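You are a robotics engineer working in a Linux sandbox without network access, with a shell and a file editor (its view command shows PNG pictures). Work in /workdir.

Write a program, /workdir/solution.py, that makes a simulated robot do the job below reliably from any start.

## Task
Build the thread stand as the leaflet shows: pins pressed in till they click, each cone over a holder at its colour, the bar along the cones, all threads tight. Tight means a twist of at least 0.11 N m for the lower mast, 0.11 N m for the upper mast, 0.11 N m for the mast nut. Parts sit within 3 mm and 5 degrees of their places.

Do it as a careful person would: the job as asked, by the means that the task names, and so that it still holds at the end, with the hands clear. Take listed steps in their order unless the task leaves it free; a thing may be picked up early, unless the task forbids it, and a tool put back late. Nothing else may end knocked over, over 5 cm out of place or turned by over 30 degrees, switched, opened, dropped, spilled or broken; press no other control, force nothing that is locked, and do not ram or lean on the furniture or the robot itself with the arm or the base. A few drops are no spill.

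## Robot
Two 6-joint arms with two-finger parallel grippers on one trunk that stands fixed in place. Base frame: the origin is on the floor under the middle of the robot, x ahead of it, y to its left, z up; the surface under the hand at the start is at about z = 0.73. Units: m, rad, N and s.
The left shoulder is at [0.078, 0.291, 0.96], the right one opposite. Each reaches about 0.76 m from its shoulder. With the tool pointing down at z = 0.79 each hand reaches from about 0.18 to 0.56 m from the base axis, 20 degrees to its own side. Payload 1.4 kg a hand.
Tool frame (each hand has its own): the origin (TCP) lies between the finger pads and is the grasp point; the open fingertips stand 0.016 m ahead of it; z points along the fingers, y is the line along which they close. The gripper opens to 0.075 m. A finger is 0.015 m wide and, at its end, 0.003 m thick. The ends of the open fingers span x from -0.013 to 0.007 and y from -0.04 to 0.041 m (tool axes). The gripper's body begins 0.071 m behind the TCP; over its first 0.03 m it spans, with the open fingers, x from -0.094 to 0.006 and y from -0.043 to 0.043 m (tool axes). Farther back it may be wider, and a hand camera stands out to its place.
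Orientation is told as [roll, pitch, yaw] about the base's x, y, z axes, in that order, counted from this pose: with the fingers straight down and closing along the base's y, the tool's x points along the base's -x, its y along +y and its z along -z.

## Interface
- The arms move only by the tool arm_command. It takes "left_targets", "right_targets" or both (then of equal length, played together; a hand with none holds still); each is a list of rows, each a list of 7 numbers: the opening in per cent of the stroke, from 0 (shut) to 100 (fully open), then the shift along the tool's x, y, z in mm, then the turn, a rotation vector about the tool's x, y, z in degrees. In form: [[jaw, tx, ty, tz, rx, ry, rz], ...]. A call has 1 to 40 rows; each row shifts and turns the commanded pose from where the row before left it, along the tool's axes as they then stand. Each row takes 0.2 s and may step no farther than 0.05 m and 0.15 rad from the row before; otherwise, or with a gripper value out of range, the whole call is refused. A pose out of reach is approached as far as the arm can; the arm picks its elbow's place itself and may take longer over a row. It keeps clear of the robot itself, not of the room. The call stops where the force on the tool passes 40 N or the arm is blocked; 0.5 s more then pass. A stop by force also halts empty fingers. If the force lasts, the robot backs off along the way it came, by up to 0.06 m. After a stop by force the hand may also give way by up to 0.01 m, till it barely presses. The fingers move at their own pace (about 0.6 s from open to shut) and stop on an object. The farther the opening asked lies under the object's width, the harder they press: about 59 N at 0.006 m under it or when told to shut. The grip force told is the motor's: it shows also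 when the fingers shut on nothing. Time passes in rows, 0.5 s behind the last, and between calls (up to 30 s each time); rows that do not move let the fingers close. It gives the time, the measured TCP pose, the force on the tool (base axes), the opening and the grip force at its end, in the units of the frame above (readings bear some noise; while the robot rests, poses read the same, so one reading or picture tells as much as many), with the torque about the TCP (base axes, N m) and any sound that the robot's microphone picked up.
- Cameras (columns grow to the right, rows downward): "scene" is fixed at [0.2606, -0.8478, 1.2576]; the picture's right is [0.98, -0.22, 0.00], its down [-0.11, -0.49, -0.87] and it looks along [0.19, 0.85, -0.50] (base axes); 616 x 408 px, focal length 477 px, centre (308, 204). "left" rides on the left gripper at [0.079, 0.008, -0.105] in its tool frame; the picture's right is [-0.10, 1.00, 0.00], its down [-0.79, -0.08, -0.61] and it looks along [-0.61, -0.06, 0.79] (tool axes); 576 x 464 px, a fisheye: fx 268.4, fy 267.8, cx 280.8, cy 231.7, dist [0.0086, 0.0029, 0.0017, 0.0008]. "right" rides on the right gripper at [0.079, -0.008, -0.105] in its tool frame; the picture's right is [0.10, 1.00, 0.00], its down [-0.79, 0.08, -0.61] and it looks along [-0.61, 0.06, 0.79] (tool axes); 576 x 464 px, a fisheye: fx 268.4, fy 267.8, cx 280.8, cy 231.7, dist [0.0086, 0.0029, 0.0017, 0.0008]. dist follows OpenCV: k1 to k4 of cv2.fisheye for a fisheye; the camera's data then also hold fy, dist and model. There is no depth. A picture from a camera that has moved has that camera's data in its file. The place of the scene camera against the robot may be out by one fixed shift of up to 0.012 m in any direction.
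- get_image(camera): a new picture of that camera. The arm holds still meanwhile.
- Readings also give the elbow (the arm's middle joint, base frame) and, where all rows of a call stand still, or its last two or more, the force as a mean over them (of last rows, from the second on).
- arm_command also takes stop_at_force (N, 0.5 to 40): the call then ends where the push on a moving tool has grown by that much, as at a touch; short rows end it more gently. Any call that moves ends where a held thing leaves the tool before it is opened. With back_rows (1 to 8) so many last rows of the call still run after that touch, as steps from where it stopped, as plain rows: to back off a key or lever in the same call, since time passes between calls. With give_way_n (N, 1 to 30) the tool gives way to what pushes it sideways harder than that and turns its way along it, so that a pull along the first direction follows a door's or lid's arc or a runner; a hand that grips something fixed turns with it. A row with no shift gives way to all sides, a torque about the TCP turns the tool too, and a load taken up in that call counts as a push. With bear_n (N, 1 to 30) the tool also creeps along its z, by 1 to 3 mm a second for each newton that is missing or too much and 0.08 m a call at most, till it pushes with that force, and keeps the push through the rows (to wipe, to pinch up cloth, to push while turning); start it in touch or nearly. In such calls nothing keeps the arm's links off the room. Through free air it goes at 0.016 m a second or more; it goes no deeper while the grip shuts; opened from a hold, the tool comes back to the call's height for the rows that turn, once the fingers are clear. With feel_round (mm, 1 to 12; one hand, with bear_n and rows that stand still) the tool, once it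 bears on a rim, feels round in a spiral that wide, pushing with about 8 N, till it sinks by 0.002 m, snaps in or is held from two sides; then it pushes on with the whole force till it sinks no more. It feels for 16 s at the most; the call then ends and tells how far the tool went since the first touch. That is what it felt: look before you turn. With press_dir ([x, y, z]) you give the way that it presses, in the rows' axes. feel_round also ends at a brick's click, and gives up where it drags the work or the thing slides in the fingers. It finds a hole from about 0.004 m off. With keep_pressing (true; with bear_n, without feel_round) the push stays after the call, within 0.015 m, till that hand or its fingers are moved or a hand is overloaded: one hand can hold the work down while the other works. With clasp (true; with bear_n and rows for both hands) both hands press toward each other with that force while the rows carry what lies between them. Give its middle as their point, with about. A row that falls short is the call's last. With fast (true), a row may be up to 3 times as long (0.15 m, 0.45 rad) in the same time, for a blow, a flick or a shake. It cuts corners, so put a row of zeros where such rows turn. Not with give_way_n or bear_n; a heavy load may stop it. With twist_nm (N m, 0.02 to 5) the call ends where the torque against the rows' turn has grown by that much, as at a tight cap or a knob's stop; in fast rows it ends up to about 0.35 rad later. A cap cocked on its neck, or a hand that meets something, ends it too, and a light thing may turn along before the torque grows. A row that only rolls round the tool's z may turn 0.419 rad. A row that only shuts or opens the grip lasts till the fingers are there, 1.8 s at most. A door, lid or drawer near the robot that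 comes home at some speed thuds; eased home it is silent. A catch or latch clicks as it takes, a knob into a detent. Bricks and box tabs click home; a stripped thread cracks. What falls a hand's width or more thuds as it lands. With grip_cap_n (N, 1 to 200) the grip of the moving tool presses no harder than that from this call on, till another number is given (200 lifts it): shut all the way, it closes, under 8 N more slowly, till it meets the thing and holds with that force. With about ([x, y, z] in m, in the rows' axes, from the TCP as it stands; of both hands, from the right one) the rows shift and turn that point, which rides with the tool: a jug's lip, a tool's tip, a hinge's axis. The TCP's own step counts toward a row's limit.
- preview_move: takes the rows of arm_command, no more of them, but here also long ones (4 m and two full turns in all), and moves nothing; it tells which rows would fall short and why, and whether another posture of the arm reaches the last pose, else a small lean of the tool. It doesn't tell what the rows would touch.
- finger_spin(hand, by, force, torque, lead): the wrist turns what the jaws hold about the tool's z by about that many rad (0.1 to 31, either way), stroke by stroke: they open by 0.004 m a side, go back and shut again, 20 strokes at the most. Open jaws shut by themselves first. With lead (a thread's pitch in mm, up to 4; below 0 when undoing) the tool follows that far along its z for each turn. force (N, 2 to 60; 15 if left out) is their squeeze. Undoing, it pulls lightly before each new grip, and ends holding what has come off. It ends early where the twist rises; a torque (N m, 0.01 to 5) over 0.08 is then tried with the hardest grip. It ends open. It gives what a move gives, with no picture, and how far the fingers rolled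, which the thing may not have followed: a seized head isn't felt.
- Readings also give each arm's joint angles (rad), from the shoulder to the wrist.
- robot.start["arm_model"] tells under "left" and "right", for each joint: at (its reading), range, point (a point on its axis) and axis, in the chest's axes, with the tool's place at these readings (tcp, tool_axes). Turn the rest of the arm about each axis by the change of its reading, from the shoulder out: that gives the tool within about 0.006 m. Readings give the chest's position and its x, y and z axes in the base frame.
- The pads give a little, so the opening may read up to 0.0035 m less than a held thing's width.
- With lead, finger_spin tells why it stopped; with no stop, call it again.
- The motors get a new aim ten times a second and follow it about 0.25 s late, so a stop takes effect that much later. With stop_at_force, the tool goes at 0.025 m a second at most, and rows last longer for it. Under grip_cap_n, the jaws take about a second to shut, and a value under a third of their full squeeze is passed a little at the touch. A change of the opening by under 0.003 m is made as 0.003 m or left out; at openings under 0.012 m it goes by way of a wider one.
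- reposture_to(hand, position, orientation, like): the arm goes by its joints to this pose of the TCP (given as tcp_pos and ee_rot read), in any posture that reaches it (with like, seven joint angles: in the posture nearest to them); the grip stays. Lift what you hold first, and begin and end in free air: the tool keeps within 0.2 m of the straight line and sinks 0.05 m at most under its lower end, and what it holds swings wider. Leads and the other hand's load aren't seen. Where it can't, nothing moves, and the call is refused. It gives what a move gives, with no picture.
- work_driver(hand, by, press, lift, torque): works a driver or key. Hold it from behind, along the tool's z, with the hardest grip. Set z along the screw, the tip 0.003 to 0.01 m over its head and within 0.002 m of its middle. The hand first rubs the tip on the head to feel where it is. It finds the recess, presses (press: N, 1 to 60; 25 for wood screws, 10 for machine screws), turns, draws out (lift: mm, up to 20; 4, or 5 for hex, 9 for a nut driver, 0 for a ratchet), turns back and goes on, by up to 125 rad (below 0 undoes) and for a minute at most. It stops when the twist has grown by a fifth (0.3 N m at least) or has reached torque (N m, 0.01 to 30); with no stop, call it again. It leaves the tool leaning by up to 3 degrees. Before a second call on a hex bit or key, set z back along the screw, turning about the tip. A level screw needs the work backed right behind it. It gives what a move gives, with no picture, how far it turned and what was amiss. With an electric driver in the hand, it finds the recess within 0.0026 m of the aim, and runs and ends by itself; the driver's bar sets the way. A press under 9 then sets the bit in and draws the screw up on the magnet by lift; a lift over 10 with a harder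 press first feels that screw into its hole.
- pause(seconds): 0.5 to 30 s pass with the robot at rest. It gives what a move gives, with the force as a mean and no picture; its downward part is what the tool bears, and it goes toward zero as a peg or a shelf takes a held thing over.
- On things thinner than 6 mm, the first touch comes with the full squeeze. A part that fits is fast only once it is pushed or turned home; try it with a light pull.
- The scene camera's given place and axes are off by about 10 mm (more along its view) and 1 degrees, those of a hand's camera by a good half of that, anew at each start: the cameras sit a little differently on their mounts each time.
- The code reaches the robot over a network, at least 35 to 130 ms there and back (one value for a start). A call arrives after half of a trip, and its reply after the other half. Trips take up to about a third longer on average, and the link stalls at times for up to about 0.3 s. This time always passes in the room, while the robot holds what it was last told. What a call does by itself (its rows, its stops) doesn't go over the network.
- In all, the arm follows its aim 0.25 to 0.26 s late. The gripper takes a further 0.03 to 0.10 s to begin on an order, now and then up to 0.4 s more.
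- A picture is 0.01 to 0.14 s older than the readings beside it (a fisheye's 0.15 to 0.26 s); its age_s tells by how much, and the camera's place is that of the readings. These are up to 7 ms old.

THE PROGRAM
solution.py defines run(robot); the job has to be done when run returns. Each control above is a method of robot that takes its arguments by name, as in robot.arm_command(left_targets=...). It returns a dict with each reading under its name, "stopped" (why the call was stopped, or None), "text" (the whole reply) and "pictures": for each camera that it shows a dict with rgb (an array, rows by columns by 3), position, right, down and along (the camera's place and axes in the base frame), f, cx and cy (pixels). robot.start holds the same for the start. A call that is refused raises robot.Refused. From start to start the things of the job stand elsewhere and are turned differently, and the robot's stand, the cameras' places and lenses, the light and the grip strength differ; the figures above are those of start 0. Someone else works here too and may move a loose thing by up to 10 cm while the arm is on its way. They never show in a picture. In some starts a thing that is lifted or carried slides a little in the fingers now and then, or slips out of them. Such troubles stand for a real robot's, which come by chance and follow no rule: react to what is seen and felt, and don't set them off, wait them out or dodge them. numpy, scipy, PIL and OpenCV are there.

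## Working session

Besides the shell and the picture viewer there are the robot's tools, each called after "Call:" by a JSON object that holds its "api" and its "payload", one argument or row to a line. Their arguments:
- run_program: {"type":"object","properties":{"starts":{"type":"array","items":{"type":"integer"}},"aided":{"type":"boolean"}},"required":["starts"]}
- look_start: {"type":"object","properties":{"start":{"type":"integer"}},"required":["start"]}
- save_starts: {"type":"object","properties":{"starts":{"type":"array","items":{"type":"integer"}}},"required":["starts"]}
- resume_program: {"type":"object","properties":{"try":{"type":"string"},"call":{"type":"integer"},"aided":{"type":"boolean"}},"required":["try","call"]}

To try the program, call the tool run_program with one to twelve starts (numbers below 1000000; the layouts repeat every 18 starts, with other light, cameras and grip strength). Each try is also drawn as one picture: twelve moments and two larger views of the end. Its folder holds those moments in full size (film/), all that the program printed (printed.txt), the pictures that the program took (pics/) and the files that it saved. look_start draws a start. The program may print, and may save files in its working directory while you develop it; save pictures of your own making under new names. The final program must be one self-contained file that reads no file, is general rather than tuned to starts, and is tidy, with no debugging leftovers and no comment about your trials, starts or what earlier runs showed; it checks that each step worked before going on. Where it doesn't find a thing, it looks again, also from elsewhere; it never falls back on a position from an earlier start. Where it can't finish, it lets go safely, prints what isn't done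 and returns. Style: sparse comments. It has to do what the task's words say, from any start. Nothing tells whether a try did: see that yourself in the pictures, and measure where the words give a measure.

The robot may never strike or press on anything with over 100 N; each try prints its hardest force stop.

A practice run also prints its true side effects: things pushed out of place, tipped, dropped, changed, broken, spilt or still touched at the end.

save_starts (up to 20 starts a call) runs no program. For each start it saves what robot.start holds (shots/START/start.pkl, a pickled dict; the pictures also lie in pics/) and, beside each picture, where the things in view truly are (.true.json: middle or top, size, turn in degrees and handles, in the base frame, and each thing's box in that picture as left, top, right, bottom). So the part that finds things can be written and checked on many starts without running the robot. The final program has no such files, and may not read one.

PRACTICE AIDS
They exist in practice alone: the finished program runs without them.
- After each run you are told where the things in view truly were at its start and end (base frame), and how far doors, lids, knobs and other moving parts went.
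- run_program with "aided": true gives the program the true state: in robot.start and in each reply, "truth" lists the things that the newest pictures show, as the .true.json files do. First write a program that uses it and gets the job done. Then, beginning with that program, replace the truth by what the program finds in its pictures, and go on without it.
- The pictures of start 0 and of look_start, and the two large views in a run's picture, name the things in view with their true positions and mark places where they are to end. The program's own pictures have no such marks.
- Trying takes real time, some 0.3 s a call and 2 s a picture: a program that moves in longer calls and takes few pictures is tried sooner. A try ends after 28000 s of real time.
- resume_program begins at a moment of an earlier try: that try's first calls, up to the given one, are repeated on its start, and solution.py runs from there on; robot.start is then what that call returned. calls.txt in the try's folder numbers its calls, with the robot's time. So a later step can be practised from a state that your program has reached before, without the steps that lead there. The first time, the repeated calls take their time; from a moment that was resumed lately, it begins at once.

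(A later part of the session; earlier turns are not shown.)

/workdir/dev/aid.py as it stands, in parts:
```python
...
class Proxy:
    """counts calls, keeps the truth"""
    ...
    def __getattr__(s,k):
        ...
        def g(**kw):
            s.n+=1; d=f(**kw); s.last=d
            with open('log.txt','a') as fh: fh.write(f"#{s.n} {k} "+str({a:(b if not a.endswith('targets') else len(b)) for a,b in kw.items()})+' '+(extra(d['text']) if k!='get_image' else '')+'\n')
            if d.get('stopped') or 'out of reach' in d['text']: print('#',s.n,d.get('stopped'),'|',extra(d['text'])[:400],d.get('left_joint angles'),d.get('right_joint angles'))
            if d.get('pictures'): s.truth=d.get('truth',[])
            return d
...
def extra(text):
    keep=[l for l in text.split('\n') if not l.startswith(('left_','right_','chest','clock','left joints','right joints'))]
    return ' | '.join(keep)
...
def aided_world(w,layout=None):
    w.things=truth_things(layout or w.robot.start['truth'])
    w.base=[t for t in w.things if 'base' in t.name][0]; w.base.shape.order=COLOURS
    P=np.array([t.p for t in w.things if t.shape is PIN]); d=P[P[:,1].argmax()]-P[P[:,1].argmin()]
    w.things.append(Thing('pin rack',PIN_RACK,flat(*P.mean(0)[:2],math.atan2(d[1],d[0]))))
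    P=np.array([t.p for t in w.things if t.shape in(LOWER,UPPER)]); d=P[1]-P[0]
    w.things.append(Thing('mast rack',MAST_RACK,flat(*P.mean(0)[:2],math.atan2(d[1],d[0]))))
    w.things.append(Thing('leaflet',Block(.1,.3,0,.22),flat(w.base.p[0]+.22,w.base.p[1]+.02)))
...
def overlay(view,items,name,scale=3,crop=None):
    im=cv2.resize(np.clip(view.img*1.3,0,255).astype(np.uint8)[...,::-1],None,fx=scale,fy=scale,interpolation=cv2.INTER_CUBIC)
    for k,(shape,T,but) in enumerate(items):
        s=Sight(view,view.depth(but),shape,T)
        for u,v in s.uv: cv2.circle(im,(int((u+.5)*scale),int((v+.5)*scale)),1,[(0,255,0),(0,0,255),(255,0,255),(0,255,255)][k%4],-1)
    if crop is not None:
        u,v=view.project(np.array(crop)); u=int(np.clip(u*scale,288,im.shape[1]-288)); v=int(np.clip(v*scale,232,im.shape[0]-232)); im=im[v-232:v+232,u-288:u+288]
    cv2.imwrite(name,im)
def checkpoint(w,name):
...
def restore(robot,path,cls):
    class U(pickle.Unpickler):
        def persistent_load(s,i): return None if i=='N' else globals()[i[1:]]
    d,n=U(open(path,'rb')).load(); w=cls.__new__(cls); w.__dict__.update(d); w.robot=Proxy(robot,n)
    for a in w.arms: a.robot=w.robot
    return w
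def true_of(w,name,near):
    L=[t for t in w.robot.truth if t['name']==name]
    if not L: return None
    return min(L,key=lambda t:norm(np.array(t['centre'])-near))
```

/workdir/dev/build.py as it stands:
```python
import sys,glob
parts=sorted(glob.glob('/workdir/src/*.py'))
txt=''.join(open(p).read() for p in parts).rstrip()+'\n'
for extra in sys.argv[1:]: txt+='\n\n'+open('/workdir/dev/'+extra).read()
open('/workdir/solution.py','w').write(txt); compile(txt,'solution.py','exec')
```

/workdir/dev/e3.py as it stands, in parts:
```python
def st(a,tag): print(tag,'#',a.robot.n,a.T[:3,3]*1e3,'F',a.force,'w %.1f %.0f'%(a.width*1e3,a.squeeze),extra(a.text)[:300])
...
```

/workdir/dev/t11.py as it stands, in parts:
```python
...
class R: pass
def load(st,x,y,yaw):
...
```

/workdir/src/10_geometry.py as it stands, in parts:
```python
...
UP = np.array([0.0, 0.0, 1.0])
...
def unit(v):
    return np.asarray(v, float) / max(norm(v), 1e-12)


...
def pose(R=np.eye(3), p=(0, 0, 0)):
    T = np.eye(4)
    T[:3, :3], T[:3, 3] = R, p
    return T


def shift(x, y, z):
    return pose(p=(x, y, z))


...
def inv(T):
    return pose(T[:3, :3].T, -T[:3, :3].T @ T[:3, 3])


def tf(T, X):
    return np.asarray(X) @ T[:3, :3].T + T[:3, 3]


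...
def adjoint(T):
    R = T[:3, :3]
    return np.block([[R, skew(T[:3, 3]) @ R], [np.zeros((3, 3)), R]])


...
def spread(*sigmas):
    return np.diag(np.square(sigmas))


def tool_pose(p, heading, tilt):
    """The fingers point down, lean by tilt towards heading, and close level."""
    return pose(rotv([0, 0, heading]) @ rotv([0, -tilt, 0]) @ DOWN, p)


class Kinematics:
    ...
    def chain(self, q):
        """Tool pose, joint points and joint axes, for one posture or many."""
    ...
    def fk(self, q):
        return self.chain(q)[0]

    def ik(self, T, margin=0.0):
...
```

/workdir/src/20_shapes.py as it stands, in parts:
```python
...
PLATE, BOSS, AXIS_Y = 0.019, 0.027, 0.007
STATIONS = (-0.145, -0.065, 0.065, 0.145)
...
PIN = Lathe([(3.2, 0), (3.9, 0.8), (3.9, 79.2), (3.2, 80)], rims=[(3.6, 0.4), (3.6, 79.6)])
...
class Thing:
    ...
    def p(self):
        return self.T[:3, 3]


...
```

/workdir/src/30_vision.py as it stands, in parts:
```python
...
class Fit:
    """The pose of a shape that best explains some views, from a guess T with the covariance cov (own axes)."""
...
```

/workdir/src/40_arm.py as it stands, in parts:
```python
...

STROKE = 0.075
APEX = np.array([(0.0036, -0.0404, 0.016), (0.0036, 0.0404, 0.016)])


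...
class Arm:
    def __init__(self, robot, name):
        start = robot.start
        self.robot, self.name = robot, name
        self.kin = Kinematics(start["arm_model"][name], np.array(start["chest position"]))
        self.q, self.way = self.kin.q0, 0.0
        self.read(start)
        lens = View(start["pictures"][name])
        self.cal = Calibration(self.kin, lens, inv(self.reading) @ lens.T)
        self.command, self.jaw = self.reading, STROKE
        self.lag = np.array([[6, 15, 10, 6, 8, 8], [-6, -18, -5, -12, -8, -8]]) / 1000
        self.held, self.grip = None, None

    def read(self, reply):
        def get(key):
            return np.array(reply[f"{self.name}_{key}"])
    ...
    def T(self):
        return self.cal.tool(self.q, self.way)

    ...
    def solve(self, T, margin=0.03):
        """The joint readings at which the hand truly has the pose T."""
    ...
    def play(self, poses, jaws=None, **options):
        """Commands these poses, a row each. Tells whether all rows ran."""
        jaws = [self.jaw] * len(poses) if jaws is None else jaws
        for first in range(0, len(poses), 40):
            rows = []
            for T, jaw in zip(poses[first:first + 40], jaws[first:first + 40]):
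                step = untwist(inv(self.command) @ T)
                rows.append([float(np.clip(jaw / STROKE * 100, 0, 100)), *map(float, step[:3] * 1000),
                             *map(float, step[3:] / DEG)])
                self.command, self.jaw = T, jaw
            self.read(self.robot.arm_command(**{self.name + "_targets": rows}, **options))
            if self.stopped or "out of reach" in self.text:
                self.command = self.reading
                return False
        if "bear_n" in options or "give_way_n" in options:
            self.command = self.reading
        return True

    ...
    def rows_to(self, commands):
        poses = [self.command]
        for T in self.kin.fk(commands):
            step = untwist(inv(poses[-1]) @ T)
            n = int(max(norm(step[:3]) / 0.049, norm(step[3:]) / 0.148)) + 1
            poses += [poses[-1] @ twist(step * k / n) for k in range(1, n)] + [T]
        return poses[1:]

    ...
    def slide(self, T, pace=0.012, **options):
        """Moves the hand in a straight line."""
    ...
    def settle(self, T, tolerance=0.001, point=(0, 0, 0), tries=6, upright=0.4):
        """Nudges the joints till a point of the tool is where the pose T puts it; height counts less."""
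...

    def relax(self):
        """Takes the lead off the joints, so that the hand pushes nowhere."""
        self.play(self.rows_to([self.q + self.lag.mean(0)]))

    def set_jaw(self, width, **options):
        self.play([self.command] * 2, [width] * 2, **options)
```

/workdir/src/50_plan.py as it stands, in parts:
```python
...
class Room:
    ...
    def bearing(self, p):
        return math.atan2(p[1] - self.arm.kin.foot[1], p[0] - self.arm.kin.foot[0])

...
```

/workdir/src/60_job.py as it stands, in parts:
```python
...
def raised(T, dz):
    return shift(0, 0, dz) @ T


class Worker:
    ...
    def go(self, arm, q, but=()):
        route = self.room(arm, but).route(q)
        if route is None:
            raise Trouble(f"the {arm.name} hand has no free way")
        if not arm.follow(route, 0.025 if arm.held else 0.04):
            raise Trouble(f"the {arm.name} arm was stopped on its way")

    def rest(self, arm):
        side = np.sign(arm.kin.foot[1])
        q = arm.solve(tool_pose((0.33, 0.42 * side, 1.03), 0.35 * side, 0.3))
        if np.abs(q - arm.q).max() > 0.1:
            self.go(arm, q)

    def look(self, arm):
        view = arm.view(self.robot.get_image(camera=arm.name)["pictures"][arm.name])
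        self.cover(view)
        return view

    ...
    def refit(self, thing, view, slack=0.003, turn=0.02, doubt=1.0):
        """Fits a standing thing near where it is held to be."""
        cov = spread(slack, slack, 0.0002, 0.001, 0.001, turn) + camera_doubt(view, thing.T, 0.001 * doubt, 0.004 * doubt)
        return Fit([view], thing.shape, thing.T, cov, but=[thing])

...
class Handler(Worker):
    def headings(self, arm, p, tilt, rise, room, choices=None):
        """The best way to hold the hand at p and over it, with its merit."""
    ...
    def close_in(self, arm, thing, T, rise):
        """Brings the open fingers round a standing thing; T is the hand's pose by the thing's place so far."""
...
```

```bash
cd /workdir; python3 - <<'E'
s=open('/workdir/src/40_arm.py').read()
s=s.replace('''            if self.stopped or "out of reach" in self.text:
                self.command = self.reading
                return False
        if "bear_n" in options or "give_way_n" in options:
            self.command = self.reading
        return True''','''            if self.stopped or "out of reach" in self.text:
                self.command = self.reading
                return False
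        return True''')
open('/workdir/src/40_arm.py','w').write(s)
s=open('/workdir/dev/aid.py').read()
s=s.replace("""print('#',s.n,d.get('stopped'),'|',extra(d['text'])[:400],d.get('left_joint angles'),d.get('right_joint angles'))""","print('#',s.n,extra(d['text'])[:260])")
s=s.replace("'left joints','right joints'","'left joints','right joints','stops so far'")
s+='''def st(a,tag): print(tag,'#',a.robot.n,a.T[:3,3]*1e3,'F',a.force,'w %.1f %.0f'%(a.width*1e3,a.squeeze),extra(a.text)[:200] if not a.stopped else '')
'''
open('/workdir/dev/aid.py','w').write(s)
E
cat > dev/e4.py <<'E'
def run(robot):
    w=restore(robot,'/workdir/runs/009_start12/cal.ck',Handler); a=w.left; out=[]
    KP=np.array([80,80,80,15,10,10.])
    a.jaw=0
    for p,tilt,dh in(((.44,.11),.35,0),((.44,-.03),.65,.6)):
        room=w.room(a); T=tool_pose((*p,.749+.02),room.bearing(p)+dh,tilt)
        w.go(a,a.solve(raised(T,.03))); a.slide(T); a.settle(T)
        for k in range(5):
            a.slide(raised(T,-.001*(k+1)),learn=False); st(a,'down')
        q0=a.q.copy(); Tq,P,A=a.kin.chain(q0); J=np.hstack([np.cross(A,tf(Tq,(.004,0,.016))-P),A])
        for F in [(0,0,2),(0,0,4),(0,0,8),(0,0,12),(0,0,16),(0,0,20),(0,0,24),(5,0,22),(8,0,22),(-5,0,22),(-8,0,22),(0,5,22),(0,8,22),(0,-5,22),(0,-8,22),(0,0,20),(0,0,12),(0,0,6),(0,0,0)]:
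            c=q0-J[:,:3]@F/KP; a.play(a.rows_to([c]*4)); Fm=np.array(w.robot.last['left_mean force'])
            tau=-J@np.r_[Fm,a.moment]
            print(F,Fm,a.moment,'dq',(a.q-q0)*1e3,'tip',(tf(a.kin.fk(a.q),(.004,0,.016))-tf(Tq,(.004,0,.016)))*1e3)
            out.append((c,a.q,Fm,a.moment))
        a.slide(raised(T,.04),learn=False)
    pickle.dump(out,open('press.pkl','wb'))
E
python3 dev/build.py aid.py e4.py
```

```text
(no output)
```

Call:
{"api": "resume_program", "payload": {
  "try": "009_start12",
  "call": 43,
  "aided": true
}}

```text
start 12: the program ran to its end; ended at 167 s after 59 calls; force stops 0; side effects: none; picture: runs/011_start12/film.png
truly, at the start (base frame, m): cone stand base middle [0.455, 0.005, 0.749], turned 95.0 degrees; cone holder middle [0.261, 0.479, 0.748], turned 17.0 degrees; brown thread cone middle [0.378, -0.368, 0.785], turned 78.0 degrees; cone holder middle [0.262, 0.305, 0.748], turned 122.0 degrees; blue thread cone middle [0.248, -0.215, 0.785], turned 0.0 degrees; cone holder middle [0.258, 0.226, 0.748], turned 122.0 degrees; black thread cone middle [0.5, -0.25, 0.785], turned 138.0 degrees; cone holder middle [0.302, 0.135, 0.748], turned -122.0 degrees; red thread cone middle [0.338, -0.467, 0.785], turned 128.0 degrees; thread guide bar middle [0.321, -0.101, 0.736], turned -91.0 degrees; spool pin middle [0.337, 0.437, 0.776], turned 9.0 degrees; spool pin middle [0.344, 0.394, 0.776], turned 9.0 degrees; spool pin middle [0.351, 0.35, 0.776], turned 9.0 degrees; spool pin middle [0.358, 0.307, 0.776], turned 9.0 degrees; lower mast middle [0.489, 0.345, 0.807], turned 20.0 degrees; upper mast middle [0.51, 0.289, 0.804], turned 20.0 degrees
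truly, at the end (base frame, m): cone stand base middle [0.455, 0.005, 0.749], turned 95.0 degrees; cone holder middle [0.261, 0.479, 0.748], turned 17.0 degrees; brown thread cone middle [0.378, -0.368, 0.785], turned 78.0 degrees; cone holder middle [0.262, 0.305, 0.748], turned 122.0 degrees; blue thread cone middle [0.248, -0.215, 0.785], turned 0.0 degrees; cone holder middle [0.258, 0.226, 0.748], turned 122.0 degrees; black thread cone middle [0.5, -0.25, 0.785], turned 138.0 degrees; cone holder middle [0.302, 0.135, 0.748], turned -122.0 degrees; red thread cone middle [0.338, -0.467, 0.785], turned 128.0 degrees; thread guide bar middle [0.321, -0.101, 0.736], turned -91.0 degrees; spool pin middle [0.337, 0.437, 0.776], turned 9.0 degrees; spool pin middle [0.344, 0.394, 0.776], turned 9.0 degrees; spool pin middle [0.351, 0.35, 0.776], turned 9.0 degrees; spool pin middle [0.358, 0.307, 0.776], turned 9.0 degrees; lower mast middle [0.489, 0.345, 0.807], turned 20.0 degrees; upper mast middle [0.51, 0.289, 0.804], turned 20.0 degrees
0.1   0.03 -0.04] dq [-0.71  3.11  0.13  3.25 -5.4   1.31] tip [-1.42  0.5  -2.05]
(0, 0, 12) [-1.06  0.27 12.04] [-0.05 -0.08  0.06] dq [ 0.9   3.64  3.47  0.69 -5.53 -0.11] tip [-2.54  0.51 -3.06]
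(0, 0, 16) [-2.45  1.71 15.59] [-0.02 -0.05  0.04] dq [ 0.07  5.5   4.5   0.69 -8.9  -2.  ] tip [-3.2   1.01 -4.38]
(0, 0, 20) [-0.89 -0.31 20.09] [-0.02 -0.02  0.03] dq [ 1.34  5.3   8.6   0.96 -8.65 -2.63] tip [-4.75  1.76 -5.5 ]
(0, 0, 24) [-3.11  1.87 23.83] [-0.04 -0.16  0.04] dq [ 0.63  8.26  9.82  5.96 -8.66 -2.18] tip [-6.14  3.66 -7.75]
# 90 stopped in row 4 (left hand): the arm was blocked (hand on something outside); the commanded pose is now the measured one
(5, 0, 22) [ 2.68  0.12 22.56] [0.01 0.03 0.03] dq [  5.62  -0.72   9.16 -12.1    3.76  -2.65] tip [-1.83 -1.12 -1.07]
# 91 stopped in row 7 (left hand): the arm was blocked (hand on something outside); the commanded pose is now the measured one
(8, 0, 22) [ 4.12  1.28 22.73] [-0.01 -0.06  0.08] dq [  9.11  -5.89  27.82 -40.5   10.16  -6.81] tip [-1.91 -1.71 -1.07]
(-5, 0, 22) [-7.1   2.22 21.12] [-0.02 -0.15  0.05] dq [  2.07   7.92   9.76  -9.51   3.18 -10.49] tip [-2.55  2.46 -5.73]
(-8, 0, 22) [-9.34  2.22 21.52] [ 0.04 -0.08  0.06] dq [ 0.    9.27  3.14 -5.08  7.49 -9.33] tip [-0.5   2.91 -4.71]
(0, 5, 22) [ 0.8   2.71 21.59] [ 0.25 -0.18  0.05] dq [10.46  8.94  4.07 -1.71 -4.82 -6.41] tip [-6.18 -2.17 -5.57]
(0, 8, 22) [ 1.23  5.12 21.07] [ 0.27 -0.23  0.12] dq [ 11.75   7.74   6.72 -10.09  -7.03  -5.55] tip [-6.03 -3.89 -5.05]
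# 96 stopped in row 6 (left hand): the arm was blocked (hand on something outside); the commanded pose is now the measured one
(0, -5, 22) [-1.87 -3.92 23.27] [-0.03 -0.07  0.07] dq [  3.86  -5.    27.33 -45.69  10.19 -14.47] tip [ 0.75 -0.19 -0.84]
# 97 stopped in row 7 (left hand): the arm was blocked (hand on something outside); the commanded pose is now the measured one
(0, -8, 22) [-2.52 -6.   20.69] [-0.03 -0.06  0.03] dq [  1.81  -7.87  38.   -65.22   8.65 -14.53] tip [ 1.96 -0.32 -0.68]
(0, 0, 20) [-1.95  1.7  18.39] [ 0.06 -0.14  0.  ] dq [  3.01   6.33  17.1  -21.64   1.8   -8.16] tip [-2.8   1.56 -6.  ]
(0, 0, 12) [-1.08  0.21 10.21] [ 0.09 -0.11  0.02] dq [  1.24   4.76   7.74 -10.28   0.72  -6.18] tip [-1.42  1.05 -3.61]
(0, 0, 6) [-1.08  0.15  5.8 ] [-0.01 -0.11  0.02] dq [  1.53   4.06   6.75 -17.29   4.97  -7.06] tip [ 0.52  0.01 -2.15]
(0, 0, 0) [-2.4   2.51  0.13] [-0.08 -0.1   0.01] dq [ 1.76  1.21  0.28  1.03  8.4  -4.2 ] tip [-0.04  1.14 -0.49]
```

```bash
cd /workdir; head -36 runs/011_start12/printed.txt | cut -c1-170; cat > dev/t16.py <<'E'
from t11 import *
out=pickle.load(open('/workdir/runs/011_start12/press.pkl','rb')); r=R(); r.start=pickle.load(open('/workdir/shots/12/start.pkl','rb')); a=Arm(r,'left')
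E=[];TAU=[]
for c,q,F,M in out:
    T,P,A=a.kin.chain(q); J=np.hstack([np.cross(A,T[:3,3]-P),A]); E.append(c-q); TAU.append(-J@np.r_[F,M])
E=np.array(E);TAU=np.array(TAU)
for j in range(6):
    k,b=np.polyfit(E[:,j],TAU[:,j],1); print(j,'kp %.1f b %.2f res %.3f'%(k,b,np.std(TAU[:,j]-k*E[:,j]-b)))
print(np.c_[E*1e3,TAU/[80,80,80,15,10,10]*1e3].round().astype(int))
E
cd dev; python3 t16.py
```

```text
down # 46 [439.79 109.65 767.28] F [ 3.2 -1.1 -0.9] w 0.0 40 
down # 47 [440.97 108.93 768.16] F [-3.3  2.1  0.1] w 0.0 40 
down # 48 [439.99 109.25 765.68] F [ 1.5 -0.2  0.1] w 0.0 40 
down # 49 [441.31 108.11 765.64] F [-4.7  2.7  1. ] w 0.0 41 
down # 50 [440.61 110.2  764.51] F [ 4.  -2.3  2.7] w 0.0 41 
(0, 0, 2) [ 1.86 -0.83  1.81] [ 0.05  0.04 -0.02] dq [-1.35  0.77 -0.12  0.33  0.2   0.62] tip [ 0.09  0.61 -0.3 ]
(0, 0, 4) [ 0.89 -0.1   3.75] [-0.02  0.   -0.03] dq [ 0.47  1.09  1.27 -1.32  2.14  0.45] tip [-0.3   0.34 -0.7 ]
(0, 0, 8) [ 1.32 -0.14  7.33] [ 0.    0.08 -0.03] dq [-0.73  1.72  2.49 -2.18 -0.66 -1.6 ] tip [-0.63  0.61 -1.2 ]
(0, 0, 12) [ 0.33  0.03 10.87] [ 0.06  0.06 -0.04] dq [-0.13  3.57  1.65 -1.17  1.84 -0.08] tip [-0.85  0.86 -1.81]
(0, 0, 16) [-0.44 -0.03 14.85] [0.04 0.07 0.03] dq [-1.69  4.65  2.27 -0.85  1.25 -1.52] tip [-1.08  1.67 -2.41]
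(0, 0, 20) [-0.7   1.02 18.47] [-0.02  0.01 -0.02] dq [-0.01  6.23  1.73  1.18  3.05 -1.8 ] tip [-1.81  1.62 -3.02]
(0, 0, 24) [-0.31  0.85 22.9 ] [ 0.01  0.01 -0.04] dq [ 0.03  7.19  6.3  -0.35  2.96 -1.72] tip [-3.37  2.34 -4.42]
(5, 0, 22) [ 3.52  0.39 22.18] [ 0.07 -0.04 -0.03] dq [ 1.66  7.58  9.48  7.9  -1.81 -0.07] tip [-7.28  2.45 -5.64]
(8, 0, 22) [ 6.25  1.24 23.79] [ 0.07 -0.04 -0.03] dq [ 2.89  8.39  9.14  9.45 -2.12 -0.78] tip [-7.91  2.17 -5.94]
(-5, 0, 22) [-4.93  0.85 20.6 ] [0.03 0.1  0.05] dq [-1.88  7.54 -0.78 -0.35 12.83 -2.64] tip [ 0.4   3.44 -2.91]
(-8, 0, 22) [-5.13 -0.56 18.96] [-0.03  0.18 -0.01] dq [-2.06  5.74  1.87 -5.16 15.21 -1.92] tip [ 1.08  3.65 -2.61]
(0, 5, 22) [ 1.11  3.33 19.35] [ 0.2  -0.04 -0.04] dq [ 5.8   5.58  2.4  -0.95  2.43  1.76] tip [-2.7  -1.03 -2.81]
(0, 8, 22) [ 2.81  6.3  19.08] [ 0.18 -0.01 -0.04] dq [ 7.22  6.53  0.92 -1.55 -0.05  3.09] tip [-2.7  -2.28 -2.81]
(0, -5, 22) [-0.16 -4.81 20.69] [ 0.   -0.01  0.04] dq [-2.8   5.97 11.    3.56 17.5  -2.44] tip [-4.07  7.01 -5.24]
(0, -8, 22) [-1.2  -6.93 21.15] [-0.13 -0.04 -0.03] dq [-3.86  5.55 13.82  1.2  19.14 -3.44] tip [-4.16  7.94 -5.64]
(0, 0, 20) [-2.48  0.55 18.8 ] [ 0.04 -0.1   0.06] dq [ 0.08  5.98  3.79 -1.47 10.8   0.15] tip [-1.34  2.81 -3.32]
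(0, 0, 12) [-3.94  0.87 10.57] [ 0.02 -0.05  0.06] dq [-1.69  3.72  1.74 -1.23  7.64 -0.61] tip [-0.1   2.44 -1.91]
(0, 0, 6) [-3.94  0.84  5.15] [ 0.03 -0.1   0.02] dq [-2.84  1.89  1.55 -1.29  4.65 -0.77] tip [ 0.31  2.19 -1.11]
(0, 0, 0) [-3.66  1.7   0.4 ] [ 0.   -0.07  0.  ] dq [-1.25  2.43 -5.    6.73  6.15  0.74] tip [ 0.58  1.52 -0.11]
down # 78 [439.12 -31.16 768.74] F [-1.8  0.9  2. ] w 0.0 41 
down # 79 [437.32 -30.68 766.32] F [ 0.6 -1.2  1.6] w 0.0 42 
down # 80 [438.3  -30.78 767.02] F [-4.5  4.4  2.3] w 0.0 41 
down # 81 [440.85 -32.99 767.65] F [-4.7  4.1  1.4] w 0.0 41 
down # 82 [438.8  -30.31 764.43] F [ 0.7 -1.6  1.9] w 0.0 41 
(0, 0, 2) [ 0.3  -0.19  1.85] [ 0.02  0.03 -0.02] dq [ 1.31 -0.03  1.56  0.34 -0.97  1.01] tip [-1.03 -0.2  -0.51]
(0, 0, 4) [ 0.57 -1.15  3.8 ] [0.08 0.03 0.03] dq [-0.26  1.28  1.11  0.72 -2.9   0.29] tip [-0.86  0.3  -1.13]
(0, 0, 8) [ 0.06 -0.34  7.3 ] [ 0.1   0.03 -0.04] dq [-0.71  3.11  0.13  3.25 -5.4   1.31] tip [-1.42  0.5  -2.05]
(0, 0, 12) [-1.06  0.27 12.04] [-0.05 -0.08  0.06] dq [ 0.9   3.64  3.47  0.69 -5.53 -0.11] tip [-2.54  0.51 -3.06]
(0, 0, 16) [-2.45  1.71 15.59] [-0.02 -0.05  0.04] dq [ 0.07  5.5   4.5   0.69 -8.9  -2.  ] tip [-3.2   1.01 -4.38]
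(0, 0, 20) [-0.89 -0.31 20.09] [-0.02 -0.02  0.03] dq [ 1.34  5.3   8.6   0.96 -8.65 -2.63] tip [-4.75  1.76 -5.5 ]
(0, 0, 24) [-3.11  1.87 23.83] [-0.04 -0.16  0.04] dq [ 0.63  8.26  9.82  5.96 -8.66 -2.18] tip [-6.14  3.66 -7.75]
0 kp 78.5 b 0.01 res 0.251
1 kp 78.0 b -0.07 res 0.494
2 kp 87.6 b -0.45 res 0.785
3 kp 10.4 b -0.04 res 0.388
4 kp 9.3 b 0.00 res 0.093
5 kp 10.1 b -0.01 res 0.056
[[   1    9    6    6    1   -1    0   13   15   34   -3    3]
 [   0   19   11   13    0   -1    1   21   16   25   -1    3]
 [   1   39   22   26    4    1    2   39   27   36    0    2]
 [   0   58   35   38    4   -2    0   55   33   30    0    4]
 [   2   77   46   49    6   -1   -1   73   41   30    8   -5]
 [   0   96   59   60    6   -1    3   91   49   34    0    2]
 [   0  115   66   73    8   -2    3  113   64   50   -1    4]
 [  10  116   80  136  -29    7   10  118   79  104  -29   11]
 [  17  123   95  180  -54   14   20  131   94  140  -61   19]
 [ -10   93   44  -10   38  -11   -7   91   36  -26   28  -12]
 [ -17   88   27  -51   61  -17  -15   84   33  -25   60  -16]
 [  18  101   53   30  -74   17   18   96   54   42  -67   24]
 [  31   96   47    8 -120   29   36   95   54   44 -120   37]
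 [ -21  112   67  101   74  -22  -23  108   70   86   74  -24]
 [ -34  116   71  126  121  -34  -36  112   72   92  125  -31]
 [   0   96   57   62   -2   -3   -3   90   44   17    5   -7]
 [   2   58   35   38   -2   -1   -4   44   12  -30   14   -9]
 [   3   29   17   19   -2    0   -5   18   -3  -43   11   -4]
 [   1   -2    5   -7   -6   -1   -1   -7  -18  -59   -1    1]
 [  -1   12    6   13   -6   -1    0   12    8   14   -5    2]
 [   0   23   14   25  -11   -1   -3   25   19   36   -7   -3]
 [   1   46   30   48  -22   -3   -2   44   27   42  -21    6]
 [  -1   70   41   77  -36   -2   -2   71   40   64  -34   -8]
 [   0   92   55  102  -46   -1   -2   87   43   52  -47    0]
 [  -1  117   66  128  -60   -1   -5  120   70  114  -49   -8]
 [  -1  138   79  149  -74   -2   -4  135   70   93  -73    0]
 [  15  144   90  210 -136    1   12  140   90  163 -101   -4]
 [  24  155   81  272 -176    7   24  143   93  176 -140   -3]
 [ -23  117   55   95  -22    4  -18  112   46   36  -33    0]
 [ -33  111   51   58    8    2  -27  110   39    9  -13    2]
 [  14  116   60   87 -141   26   17  126   70  103 -138   22]
 [  27  112   47   62 -181   40   31  119   62   83 -179   28]
 [ -28  149   72  244  -15  -13  -26  145   93  175  -12  -28]
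 [ -40  157   72  297   29  -28  -39  132   89  177   34  -35]
 [  -3  116   57  151  -70    5    0  105   55   77  -72    9]
 [  -1   69   37   88  -42    4   -3   59   33   49  -37    4]
 [  -2   33   16   56  -26    6   -4   34   18   29  -16   -2]
 [  -2   -1    0   -1   -8    4    2   -6  -14  -42  -10    5]]
```

```bash
cd /workdir
python3 - <<'E'
s=open('/workdir/src/40_arm.py').read()
s=s.replace("STROKE = 0.075\n","STROKE = 0.075\nSTIFFNESS = np.array([80, 80, 80, 10, 10, 10])\n")
s=s.replace('''    def relax(self):''','''    def strain(self, q, point, force, torque=0.0):
        """How far the commands have to lie beyond q for a point of the tool to push down and twist so hard."""
        T, P, A = self.kin.chain(q)
        return (np.cross(A, tf(T, point) - P)[:, 2] * -force + A[:, 2] * torque) / STIFFNESS

    def bear(self, T, point, force, rows=3):
        """Pushes straight down at the pose T without the soft joints giving way sideways."""
        q = self.solve(T, 0.01)
        goal = q + self.lag.mean(0) + self.strain(q, point, force)
        start = self.kin.ik(self.command)
        return self.play(self.rows_to([*np.linspace(goal if start is None else start, goal, rows + 1)[1:], goal]))

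    def relax(self):''')
s=s.replace("[[6, 15, 10, 6, 8, 8], [-6, -18, -5, -12, -8, -8]]","[[4, 10, 8, 6, 8, 7], [-4, -11, -7, -8, -7, -6]]")
open('/workdir/src/40_arm.py','w').write(s)
E
cat > dev/e5.py <<'E'
def run(robot):
    w=restore(robot,'/workdir/runs/009_start12/cal.ck',Handler); a=w.left
    pin=sorted([t for t in w.things if t.shape is PIN],key=lambda t:t.p[1])[0]; hole=2
    goal=tf(w.base.T,(STATIONS[hole],AXIS_Y,.006)); h=.066; tilt=.35
    m1,T1=w.headings(a,pin.p+(0,0,h),tilt,.04,w.room(a,[pin],width=.025))
    m2,T2=w.headings(a,goal+(0,0,h),tilt,.04,w.room(a,[pin],width=.025))
    a.jaw=.025
    w.close_in(a,pin,T1,.04); a.set_jaw(0)
    G=inv(a.T)@pin.T; G=shift(0,-tf(G,(0,0,h))[1],0)@G
    a.held,a.grip=pin,G; tip=G[:3,3]
    a.slide(raised(a.T,.05)); w.go(a,a.solve(raised(T2,.02)))
    v=w.look(a); f=w.refit(w.base,v)
    top=tf(f.T,(STATIONS[hole],AXIS_Y,PLATE)); R=T2[:3,:3]; out=-R[:,0]*(1,1,0); out=unit(out); side=np.cross(UP,out)
    def at(x,y,z): return pose(R,top+(x*out+y*side+z*UP)/1000-R@tip)
    def now(): d=(tf(a.T,tip)-top)*1e3; return np.array([d@out,d@side,d[2]])
    checkpoint(w,'held')
    for x,y in[(0,0),(1.5,0),(-1.5,0),(0,1.5),(0,-1.5),(3,0),(-3,0),(0,3),(0,-3),(0,0)]:
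        a.slide(at(x,y,3)); a.settle(at(x,y,3),.0007,tip); s0=now()
        a.slide(at(x,y,-2),pace=.002,learn=False); s1=now(); F1=a.force[2]
        a.bear(at(x,y,-1),tip,4); s2=now(); F2=a.force[2]
        a.bear(at(x,y,-1),tip,7); s3=now(); F3=a.force[2]
        print((x,y),s0,s1,F1,s2,F2,s3,F3,extra(a.text))
        a.relax(); a.slide(raised(a.T,.003-now()[2]/1000+.002),learn=False)
        v=w.look(a); A=adjoint(inv(pin.T)@a.T); g=Fit([v],PIN,pin.T,A@spread(.0005,.0004,.0015,.004,.03,.004)@A.T,but=[pin]); print('    in hand',(inv(a.T)@g.T)[:3,3]*1e3-tip*1e3,'%.2f'%g.score,now())
    a.slide(at(0,0,3)); a.settle(at(0,0,3),.0007,tip); a.slide(at(0,0,-2),pace=.002,learn=False)
    for F in (4,8,12,16,20,24):
        a.bear(at(0,0,now()[2]-2),tip,F); print(F,now(),a.force,extra(a.text))
    a.relax(); a.set_jaw(.025); a.held=None; v=w.look(a); print(true_of(w,'spool pin',goal)); a.slide(raised(a.T,.05))
E
python3 dev/build.py aid.py e5.py
```

```text
(no output)
```

Call:
{"api": "resume_program", "payload": {
  "try": "009_start12",
  "call": 43,
  "aided": true
}}

```text
start 12: the program ran to its end; ended at 222 s after 135 calls; force stops 0; side effects: none; picture: runs/012_start12/film.png
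truly, at the start (base frame, m): cone stand base middle [0.455, 0.005, 0.749], turned 95.0 degrees; cone holder middle [0.261, 0.479, 0.748], turned 17.0 degrees; brown thread cone middle [0.378, -0.368, 0.785], turned 78.0 degrees; cone holder middle [0.262, 0.305, 0.748], turned 122.0 degrees; blue thread cone middle [0.248, -0.215, 0.785], turned 0.0 degrees; cone holder middle [0.258, 0.226, 0.748], turned 122.0 degrees; black thread cone middle [0.5, -0.25, 0.785], turned 138.0 degrees; cone holder middle [0.302, 0.135, 0.748], turned -122.0 degrees; red thread cone middle [0.338, -0.467, 0.785], turned 128.0 degrees; thread guide bar middle [0.321, -0.101, 0.736], turned -91.0 degrees; spool pin middle [0.337, 0.437, 0.776], turned 9.0 degrees; spool pin middle [0.344, 0.394, 0.776], turned 9.0 degrees; spool pin middle [0.351, 0.35, 0.776], turned 9.0 degrees; spool pin middle [0.358, 0.307, 0.776], turned 9.0 degrees; lower mast middle [0.489, 0.345, 0.807], turned 20.0 degrees; upper mast middle [0.51, 0.289, 0.804], turned 20.0 degrees
truly, at the end (base frame, m): cone stand base middle [0.455, 0.005, 0.749], turned 95.0 degrees; cone holder middle [0.261, 0.479, 0.748], turned 17.0 degrees; brown thread cone middle [0.378, -0.368, 0.785], turned 78.0 degrees; cone holder middle [0.262, 0.305, 0.748], turned 122.0 degrees; blue thread cone middle [0.248, -0.215, 0.785], turned 0.0 degrees; cone holder middle [0.258, 0.226, 0.748], turned 122.0 degrees; black thread cone middle [0.5, -0.25, 0.785], turned 138.0 degrees; cone holder middle [0.302, 0.135, 0.748], turned -122.0 degrees; red thread cone middle [0.338, -0.467, 0.785], turned 128.0 degrees; thread guide bar middle [0.321, -0.101, 0.736], turned -91.0 degrees; spool pin middle [0.337, 0.437,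 0.776], turned 9.0 degrees; spool pin middle [0.344, 0.394, 0.776], turned 9.0 degrees; spool pin middle [0.351, 0.35, 0.776], turned 9.0 degrees; spool pin middle [0.443, 0.069, 0.777], turned -23.0 degrees; upper mast middle [0.51, 0.289, 0.804], turned 20.0 degrees; peg board middle [0.5, 0.317, 0.744], turned -70.0 degrees
spool pin [ 0.78  0.8   0.2   0.04 -0.03  0.01] 0.6741799361047157 60
spool pin [ 0.75 -0.69  0.56 -0.   -0.05 -0.01] 0.6486493958198241 60
checkpoint held call 52
(0, 0) [ 0.06 -0.07  2.9 ] [ 0.18 -0.89 -0.21] 2.5 [-0.69 -0.51 -2.39] 3.8 [-0.46 -0.07 -4.89] 4.7 
    in hand [-0.9   0.2  -0.08] 0.64 [1.26 0.1  0.18]
(1.5, 0) [-1.32 -0.46  0.32] [-0.4  -1.02 -1.12] 0.2 [-0.58  0.04 -2.51] 1.8 [-0.35  0.33 -5.1 ] 4.0 
    in hand [-0.61  0.13 -0.11] 0.64 [ 0.28 -0.35  2.07]
(-1.5, 0) [-1.83  0.18  3.91] [-3.39 -0.23 -0.58] 3.3 [-3.69 -0.29 -0.68] 4.0 [-3.94  0.23 -1.06] 6.0 
    in hand [-0.06  0.15 -0.28] 0.62 [-6.07  0.28  4.37]
(0, 1.5) [-1.88  1.64  2.94] [-2.81  0.1  -0.98] 4.5 [-3.18  0.98 -0.76] 4.6 [-4.02  1.33 -1.65] 6.0 
    in hand [ 0.16  0.21 -0.33] 0.59 [-3.92  1.24  3.75]
(0, -1.5) [ 0.06 -1.15  1.97] [-1.16 -1.38 -0.62] 3.1 [-1.54 -1.21 -0.81] 3.2 [-2.15 -0.74 -1.29] 5.3 
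    in hand [-0.65  0.18 -0.12] 0.69 [-1.88 -0.83  5.6 ]
(3, 0) [ 2.75 -0.11  3.04] [ 0.64 -0.33 -3.13] 1.5 [ 0.24  0.12 -3.42] 2.6 [-0.39  0.1  -5.31] 4.9 
    in hand [-0.33  0.15 -0.18] 0.67 [1.32 0.15 3.57]
(-3, 0) [-3.03 -0.08  2.44] [-4.04 -1.14 -0.97] 3.0 [-4.69 -0.68 -0.95] 4.2 [-4.77 -0.15 -1.35] 7.8 
    in hand [-0.45  0.21 -0.27] 0.64 [-4.45 -0.08  3.64]
(0, 3) [-0.33  2.6   3.34] [-2.75  2.44 -1.08] 4.5 [-3.06  2.9  -1.16] 3.9 [-3.41  2.69 -1.57] 7.5 
    in hand [-0.41  0.17 -0.22] 0.59 [-4.88  2.48  2.25]
(0, -3) [-1.56 -2.75  2.42] [-2.02 -3.11 -0.93] 3.7 [-2.26 -3.14 -0.93] 3.6 [-2.94 -3.44 -1.33] 6.6 
    in hand [-0.09  0.15 -0.38] 0.72 [-1.63 -3.65  4.55]
(0, 0) [-1.33 -0.32  3.79] [ 0.67  0.09 -2.22] 0.1 [ 0.27  0.12 -3.02] 2.7 [-0.21 -0.16 -4.52] 4.4 
    in hand [-0.77  0.19 -0.1 ] 0.66 [-0.19 -0.    1.78]
4 [ 0.03  0.03 -3.92] [-2.5  0.7  3.4] 
8 [-0.51  0.5  -8.3 ] [-4.3  2.6  6.1] 
12 [-0.95  0.44 -9.99] [ 0.3 -0.7 11. ] 
16 [ -1.67   0.09 -14.98] [-1.6  1.6 14.7] heard: snap
20 [ -2.16   0.26 -16.06] [ 1.7 -1.5 20.2] 
24 [ -5.82   0.17 -17.91] [-0.6  0.5 23.4] 
{'name': 'spool pin', 'centre': [0.443, 0.069, 0.777], 'size': [0.008, 0.008, 0.08], 'yaw': -23.0, 'tilt': 0, 'foot_top_z': [0.737, 0.817]}
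```

```bash
cd /workdir; cat > dev/e6.py <<'E'
def run(robot):
    w=Handler(Proxy(robot)); aided_world(w); a=w.left; rng=np.random.default_rng(0); out=[]
    w.rest(w.right); L=np.array([6,16,9,9,8,8])/1000
    for pi,(p,tilt) in enumerate((((.42,.08,.9),.3),((.47,-.12,.92),.7),((.33,.28,.9),.1))):
        T=tool_pose(p,w.room(a).bearing(p),tilt); w.go(a,a.solve(T)); q0=a.q.copy(); c=a.kin.ik(a.command)
        for style in range(4):
            for k in range(22):
                goal=q0+rng.uniform(-.012,.012,6); before=a.q.copy(); c0=c; s=np.sign(goal-a.q)
                if style==0: c=goal+s*L; rows=[c,c]
                elif style==1: c=goal+s*L; rows=[*np.linspace(a.q+s*L*.7,c,5),c]
                elif style==2: c=goal; rows=[goal+s*L*f*(-1)**j for j,f in enumerate(np.linspace(2,.6,8))]+[c]
                else: c=goal; rows=[goal+s*L*f*(-1)**j for j,f in enumerate(np.linspace(1.6,.5,8)) for _ in(0,1)]+[c]
                a.play(a.rows_to(rows)); out.append((pi,style,goal,before,c0,c,a.q.copy()))
    pickle.dump(out,open('fr.pkl','wb'))
E
python3 dev/build.py aid.py e6.py
```

```text
(no output)
```

Call:
{"api": "run_program", "payload": {
  "starts": [12,4],
  "aided": true
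}}

```text
start 12: the program ran to its end; ended at 618 s after 268 calls; force stops 0; side effects: none; picture: runs/013_start12/film.png
truly, at the start (base frame, m): cone stand base middle [0.455, 0.005, 0.749], turned 95.0 degrees; cone holder middle [0.261, 0.479, 0.748], turned 17.0 degrees; brown thread cone middle [0.378, -0.368, 0.785], turned 78.0 degrees; cone holder middle [0.262, 0.305, 0.748], turned 122.0 degrees; blue thread cone middle [0.248, -0.215, 0.785], turned 0.0 degrees; cone holder middle [0.258, 0.226, 0.748], turned 122.0 degrees; black thread cone middle [0.5, -0.25, 0.785], turned 138.0 degrees; cone holder middle [0.302, 0.135, 0.748], turned -122.0 degrees; red thread cone middle [0.338, -0.467, 0.785], turned 128.0 degrees; thread guide bar middle [0.321, -0.101, 0.736], turned -91.0 degrees; spool pin middle [0.337, 0.437, 0.776], turned 9.0 degrees; spool pin middle [0.344, 0.394, 0.776], turned 9.0 degrees; spool pin middle [0.351, 0.35, 0.776], turned 9.0 degrees; spool pin middle [0.358, 0.307, 0.776], turned 9.0 degrees; lower mast middle [0.489, 0.345, 0.807], turned 20.0 degrees; upper mast middle [0.51, 0.289, 0.804], turned 20.0 degrees
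truly, at the end (base frame, m): cone stand base middle [0.455, 0.005, 0.749], turned 95.0 degrees; cone holder middle [0.261, 0.479, 0.748], turned 17.0 degrees; brown thread cone middle [0.378, -0.368, 0.785], turned 78.0 degrees; cone holder middle [0.262, 0.305, 0.748], turned 122.0 degrees; blue thread cone middle [0.248, -0.215, 0.785], turned 0.0 degrees; cone holder middle [0.258, 0.226, 0.748], turned 122.0 degrees; black thread cone middle [0.5, -0.25, 0.785], turned 138.0 degrees; cone holder middle [0.302, 0.135, 0.748], turned -122.0 degrees; red thread cone middle [0.338, -0.467, 0.785], turned 128.0 degrees; thread guide bar middle [0.321, -0.101, 0.736], turned -91.0 degrees; spool pin middle [0.337, 0.437, 0.776], turned 9.0 degrees; spool pin middle [0.344, 0.394, 0.776], turned 9.0 degrees; spool pin middle [0.351, 0.35, 0.776], turned 9.0 degrees; spool pin middle [0.358, 0.307, 0.776], turned 9.0 degrees; upper mast middle [0.51, 0.289, 0.804], turned 20.0 degrees; mast nut middle [0.216, 0.071, 0.741], turned -104.0 degrees

start 4: the program ran to its end; ended at 615 s after 268 calls; force stops 0; side effects: none; picture: runs/013_start4/film.png
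truly, at the start (base frame, m): cone stand base middle [0.636, -0.1, 0.749], turned 73.0 degrees; cone holder middle [0.472, 0.358, 0.748], turned -87.0 degrees; brown thread cone middle [0.67, -0.438, 0.785], turned 124.0 degrees; cone holder middle [0.396, 0.235, 0.748], turned -87.0 degrees; blue thread cone middle [0.398, -0.308, 0.785], turned 36.0 degrees; cone holder middle [0.394, 0.062, 0.748], turned 10.0 degrees; black thread cone middle [0.54, -0.393, 0.785], turned -98.0 degrees; cone holder middle [0.379, -0.142, 0.748], turned 155.0 degrees; red thread cone middle [0.381, -0.417, 0.785], turned -107.0 degrees; thread guide bar middle [0.482, -0.136, 0.736], turned -85.0 degrees; spool pin middle [0.475, 0.221, 0.776], turned 4.0 degrees; spool pin middle [0.478, 0.177, 0.776], turned 4.0 degrees; spool pin middle [0.481, 0.133, 0.776], turned 4.0 degrees; spool pin middle [0.483, 0.089, 0.776], turned 4.0 degrees; lower mast middle [0.641, 0.284, 0.807], turned 16.0 degrees; upper mast middle [0.658, 0.226, 0.804], turned 16.0 degrees
truly, at the end (base frame, m): cone stand base middle [0.636, -0.1, 0.749], turned 73.0 degrees; cone holder middle [0.472, 0.358, 0.748], turned -87.0 degrees; brown thread cone middle [0.67, -0.438, 0.785], turned 124.0 degrees; cone holder middle [0.396, 0.235, 0.748], turned -87.0 degrees; blue thread cone middle [0.398, -0.308, 0.785], turned 36.0 degrees; cone holder middle [0.394, 0.062, 0.748], turned 10.0 degrees; black thread cone middle [0.54, -0.393, 0.785], turned -98.0 degrees; cone holder middle [0.379, -0.142, 0.748], turned 155.0 degrees; red thread cone middle [0.381, -0.417, 0.785], turned -107.0 degrees; thread guide bar middle [0.482, -0.136, 0.736], turned -85.0 degrees; spool pin middle [0.475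, 0.221, 0.776], turned 4.0 degrees; spool pin middle [0.478, 0.177, 0.776], turned 4.0 degrees; spool pin middle [0.481, 0.133, 0.776], turned 4.0 degrees; spool pin middle [0.483, 0.089, 0.776], turned 4.0 degrees; lower mast middle [0.641, 0.284, 0.807], turned 16.0 degrees; upper mast middle [0.658, 0.226, 0.804], turned 16.0 degrees
```

```bash
cd /workdir; cat > dev/t17.py <<'E'
import pickle,numpy as np
np.set_printoptions(precision=1,suppress=True,linewidth=200,floatmode='fixed')
for st in(12,4):
    out=pickle.load(open(f'/workdir/runs/013_start{st}/fr.pkl','rb'))
    for pi in range(3):
        for style in range(4):
            D=np.array([o[2:] for o in out if o[0]==pi and o[1]==style])[1:]*1e3; goal,before,c0,c,q=D.transpose(1,0,2)
            s=np.sign(goal-before); m=[];sd=[];amp=[]
            for j in range(6):
                ok=np.abs(q-before)[:,j]>1 if style<2 else s[:,j]!=0
                X=np.c_[np.ones(len(s)),s[:,j]][ok]; y=(c-q)[ok,j]; k=np.linalg.lstsq(X,y,rcond=None)[0]; m.append(k[0]); amp.append(k[1]); sd.append((y-X@k).std())
            print(st,pi,style,'mid',np.array(m),'amp',np.array(amp),'sd',np.array(sd))
E
python3 dev/t17.py
```

```text
12 0 0 mid [-0.6  0.4 -3.7 -1.2  0.3  0.3] amp [ 4.9 14.8  8.5  4.5  5.5  4.9] sd [2.1 3.4 5.2 3.0 2.3 1.2]
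12 0 1 mid [-1.5 -2.7 -0.1 -0.5  0.1  0.2] amp [ 4.6 13.7  7.8  4.5  6.8  6.4] sd [1.4 2.5 3.6 4.4 2.6 2.2]
12 0 2 mid [ 0.1 -1.8 -1.3  1.8  0.5  0.7] amp [0.6 1.0 0.2 1.4 0.4 0.4] sd [1.6 2.3 5.2 3.2 1.1 1.6]
12 0 3 mid [-0.6 -5.9  4.6 -0.6 -0.2  1.5] amp [-0.3  0.6  0.2  1.0  0.6 -0.3] sd [1.2 3.0 3.9 2.8 1.2 1.8]
12 1 0 mid [-0.5 -3.5  0.8  1.8  1.2  2.3] amp [ 5.8 17.5  6.9  7.1  5.7  5.2] sd [2.0 3.5 6.0 4.2 2.2 1.3]
12 1 1 mid [ 0.7 -7.8 20.1 -8.2  2.2  1.9] amp [ 4.1 16.8  6.6  6.0  6.6  6.0] sd [1.7 4.4 5.7 5.7 3.4 2.2]
12 1 2 mid [ 0.9 -9.7 10.7 -6.2  2.3  2.0] amp [ 0.3 -1.6  2.5  0.7  0.1 -0.5] sd [1.7 3.3 5.2 4.5 2.1 1.0]
12 1 3 mid [ 0.2 -6.4  7.0 -2.2 -0.6  3.5] amp [ 0.1  0.4 -0.2  1.7  0.5 -0.1] sd [1.3 3.1 6.4 4.2 2.3 1.6]
12 2 0 mid [-1.8 -7.7  5.6  2.4  0.1  0.3] amp [ 4.7 11.2  9.3  5.5  6.3  5.4] sd [2.2 3.3 2.6 3.0 1.7 3.3]
12 2 1 mid [-1.5 -7.9  4.4  4.5 -0.7  0.5] amp [ 3.6 10.1  8.4  5.1  6.2  5.8] sd [1.6 2.4 2.8 2.5 2.2 1.9]
12 2 2 mid [-1.0 -6.9  2.5  7.9 -0.8  1.7] amp [ 0.8 -0.1 -0.5 -0.4  0.6  0.2] sd [1.5 2.1 2.4 2.8 1.4 2.0]
12 2 3 mid [-0.5 -7.6  3.0  8.4  0.1  1.9] amp [ 0.6 -0.5  0.0  0.4  0.7  1.1] sd [1.5 2.5 2.0 2.2 1.5 2.2]
4 0 0 mid [ 0.2  0.2 -3.9  1.7  1.0  0.7] amp [ 5.1 15.6  8.5  5.6  4.4  5.6] sd [1.7 3.8 6.2 3.9 2.2 2.4]
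4 0 1 mid [ 0.6 -4.6  2.1 -1.8  1.4  1.5] amp [ 3.9 11.9  8.3  4.0  5.6  5.4] sd [1.8 2.1 3.7 2.8 2.4 2.5]
4 0 2 mid [-0.7 -3.9  4.3 -4.8  0.5  0.4] amp [ 0.2 -1.0  1.2  1.0  1.1  0.5] sd [1.0 2.2 4.0 3.3 1.7 1.8]
4 0 3 mid [-0.4 -0.7 -0.2 -2.7  0.9 -0.2] amp [-0.2 -1.1 -0.1  0.9  0.1  0.5] sd [1.5 2.4 3.4 2.5 1.7 2.1]
4 1 0 mid [-0.6  1.8 -3.7 -2.2  1.7 -0.1] amp [ 4.9 16.1  7.8  7.1  4.2  4.8] sd [ 2.1  5.5 11.5  6.6  2.0  1.7]
4 1 1 mid [ 0.3  0.8 -3.9 -1.3  2.0 -0.2] amp [ 3.6 14.9  5.6  4.4  4.7  5.3] sd [1.1 3.2 5.2 5.3 1.6 2.5]
4 1 2 mid [ 0.4 -1.5 -1.4 -4.1  1.6 -1.9] amp [-0.0  0.2 -0.2  0.6 -0.4  0.0] sd [1.1 4.1 7.8 4.4 1.4 2.0]
4 1 3 mid [-1.5 -5.8  6.9 -7.2 -0.2 -3.3] amp [-0.1 -1.1 -0.9  1.8  1.1 -0.0] sd [1.6 3.0 6.7 5.7 2.2 1.6]
4 2 0 mid [-3.0  0.6 -0.1 -6.1 -1.3 -5.1] amp [4.2 8.6 9.5 4.5 4.4 5.6] sd [2.2 3.2 2.7 2.4 2.5 3.5]
4 2 1 mid [-2.5  0.4 -0.8 -6.8 -1.4 -3.5] amp [3.2 9.0 7.9 5.5 5.7 4.5] sd [2.1 2.9 2.3 2.5 2.1 3.2]
4 2 2 mid [ 0.6  3.8 -0.8 -7.5 -0.2  0.4] amp [0.2 0.5 0.2 0.8 0.3 0.3] sd [1.3 2.2 2.8 3.0 1.4 2.4]
4 2 3 mid [-0.3  7.1 -5.2 -6.8  0.1 -1.0] amp [0.0 1.0 0.4 0.3 0.2 0.7] sd [2.2 2.6 3.1 2.0 1.4 2.6]
```

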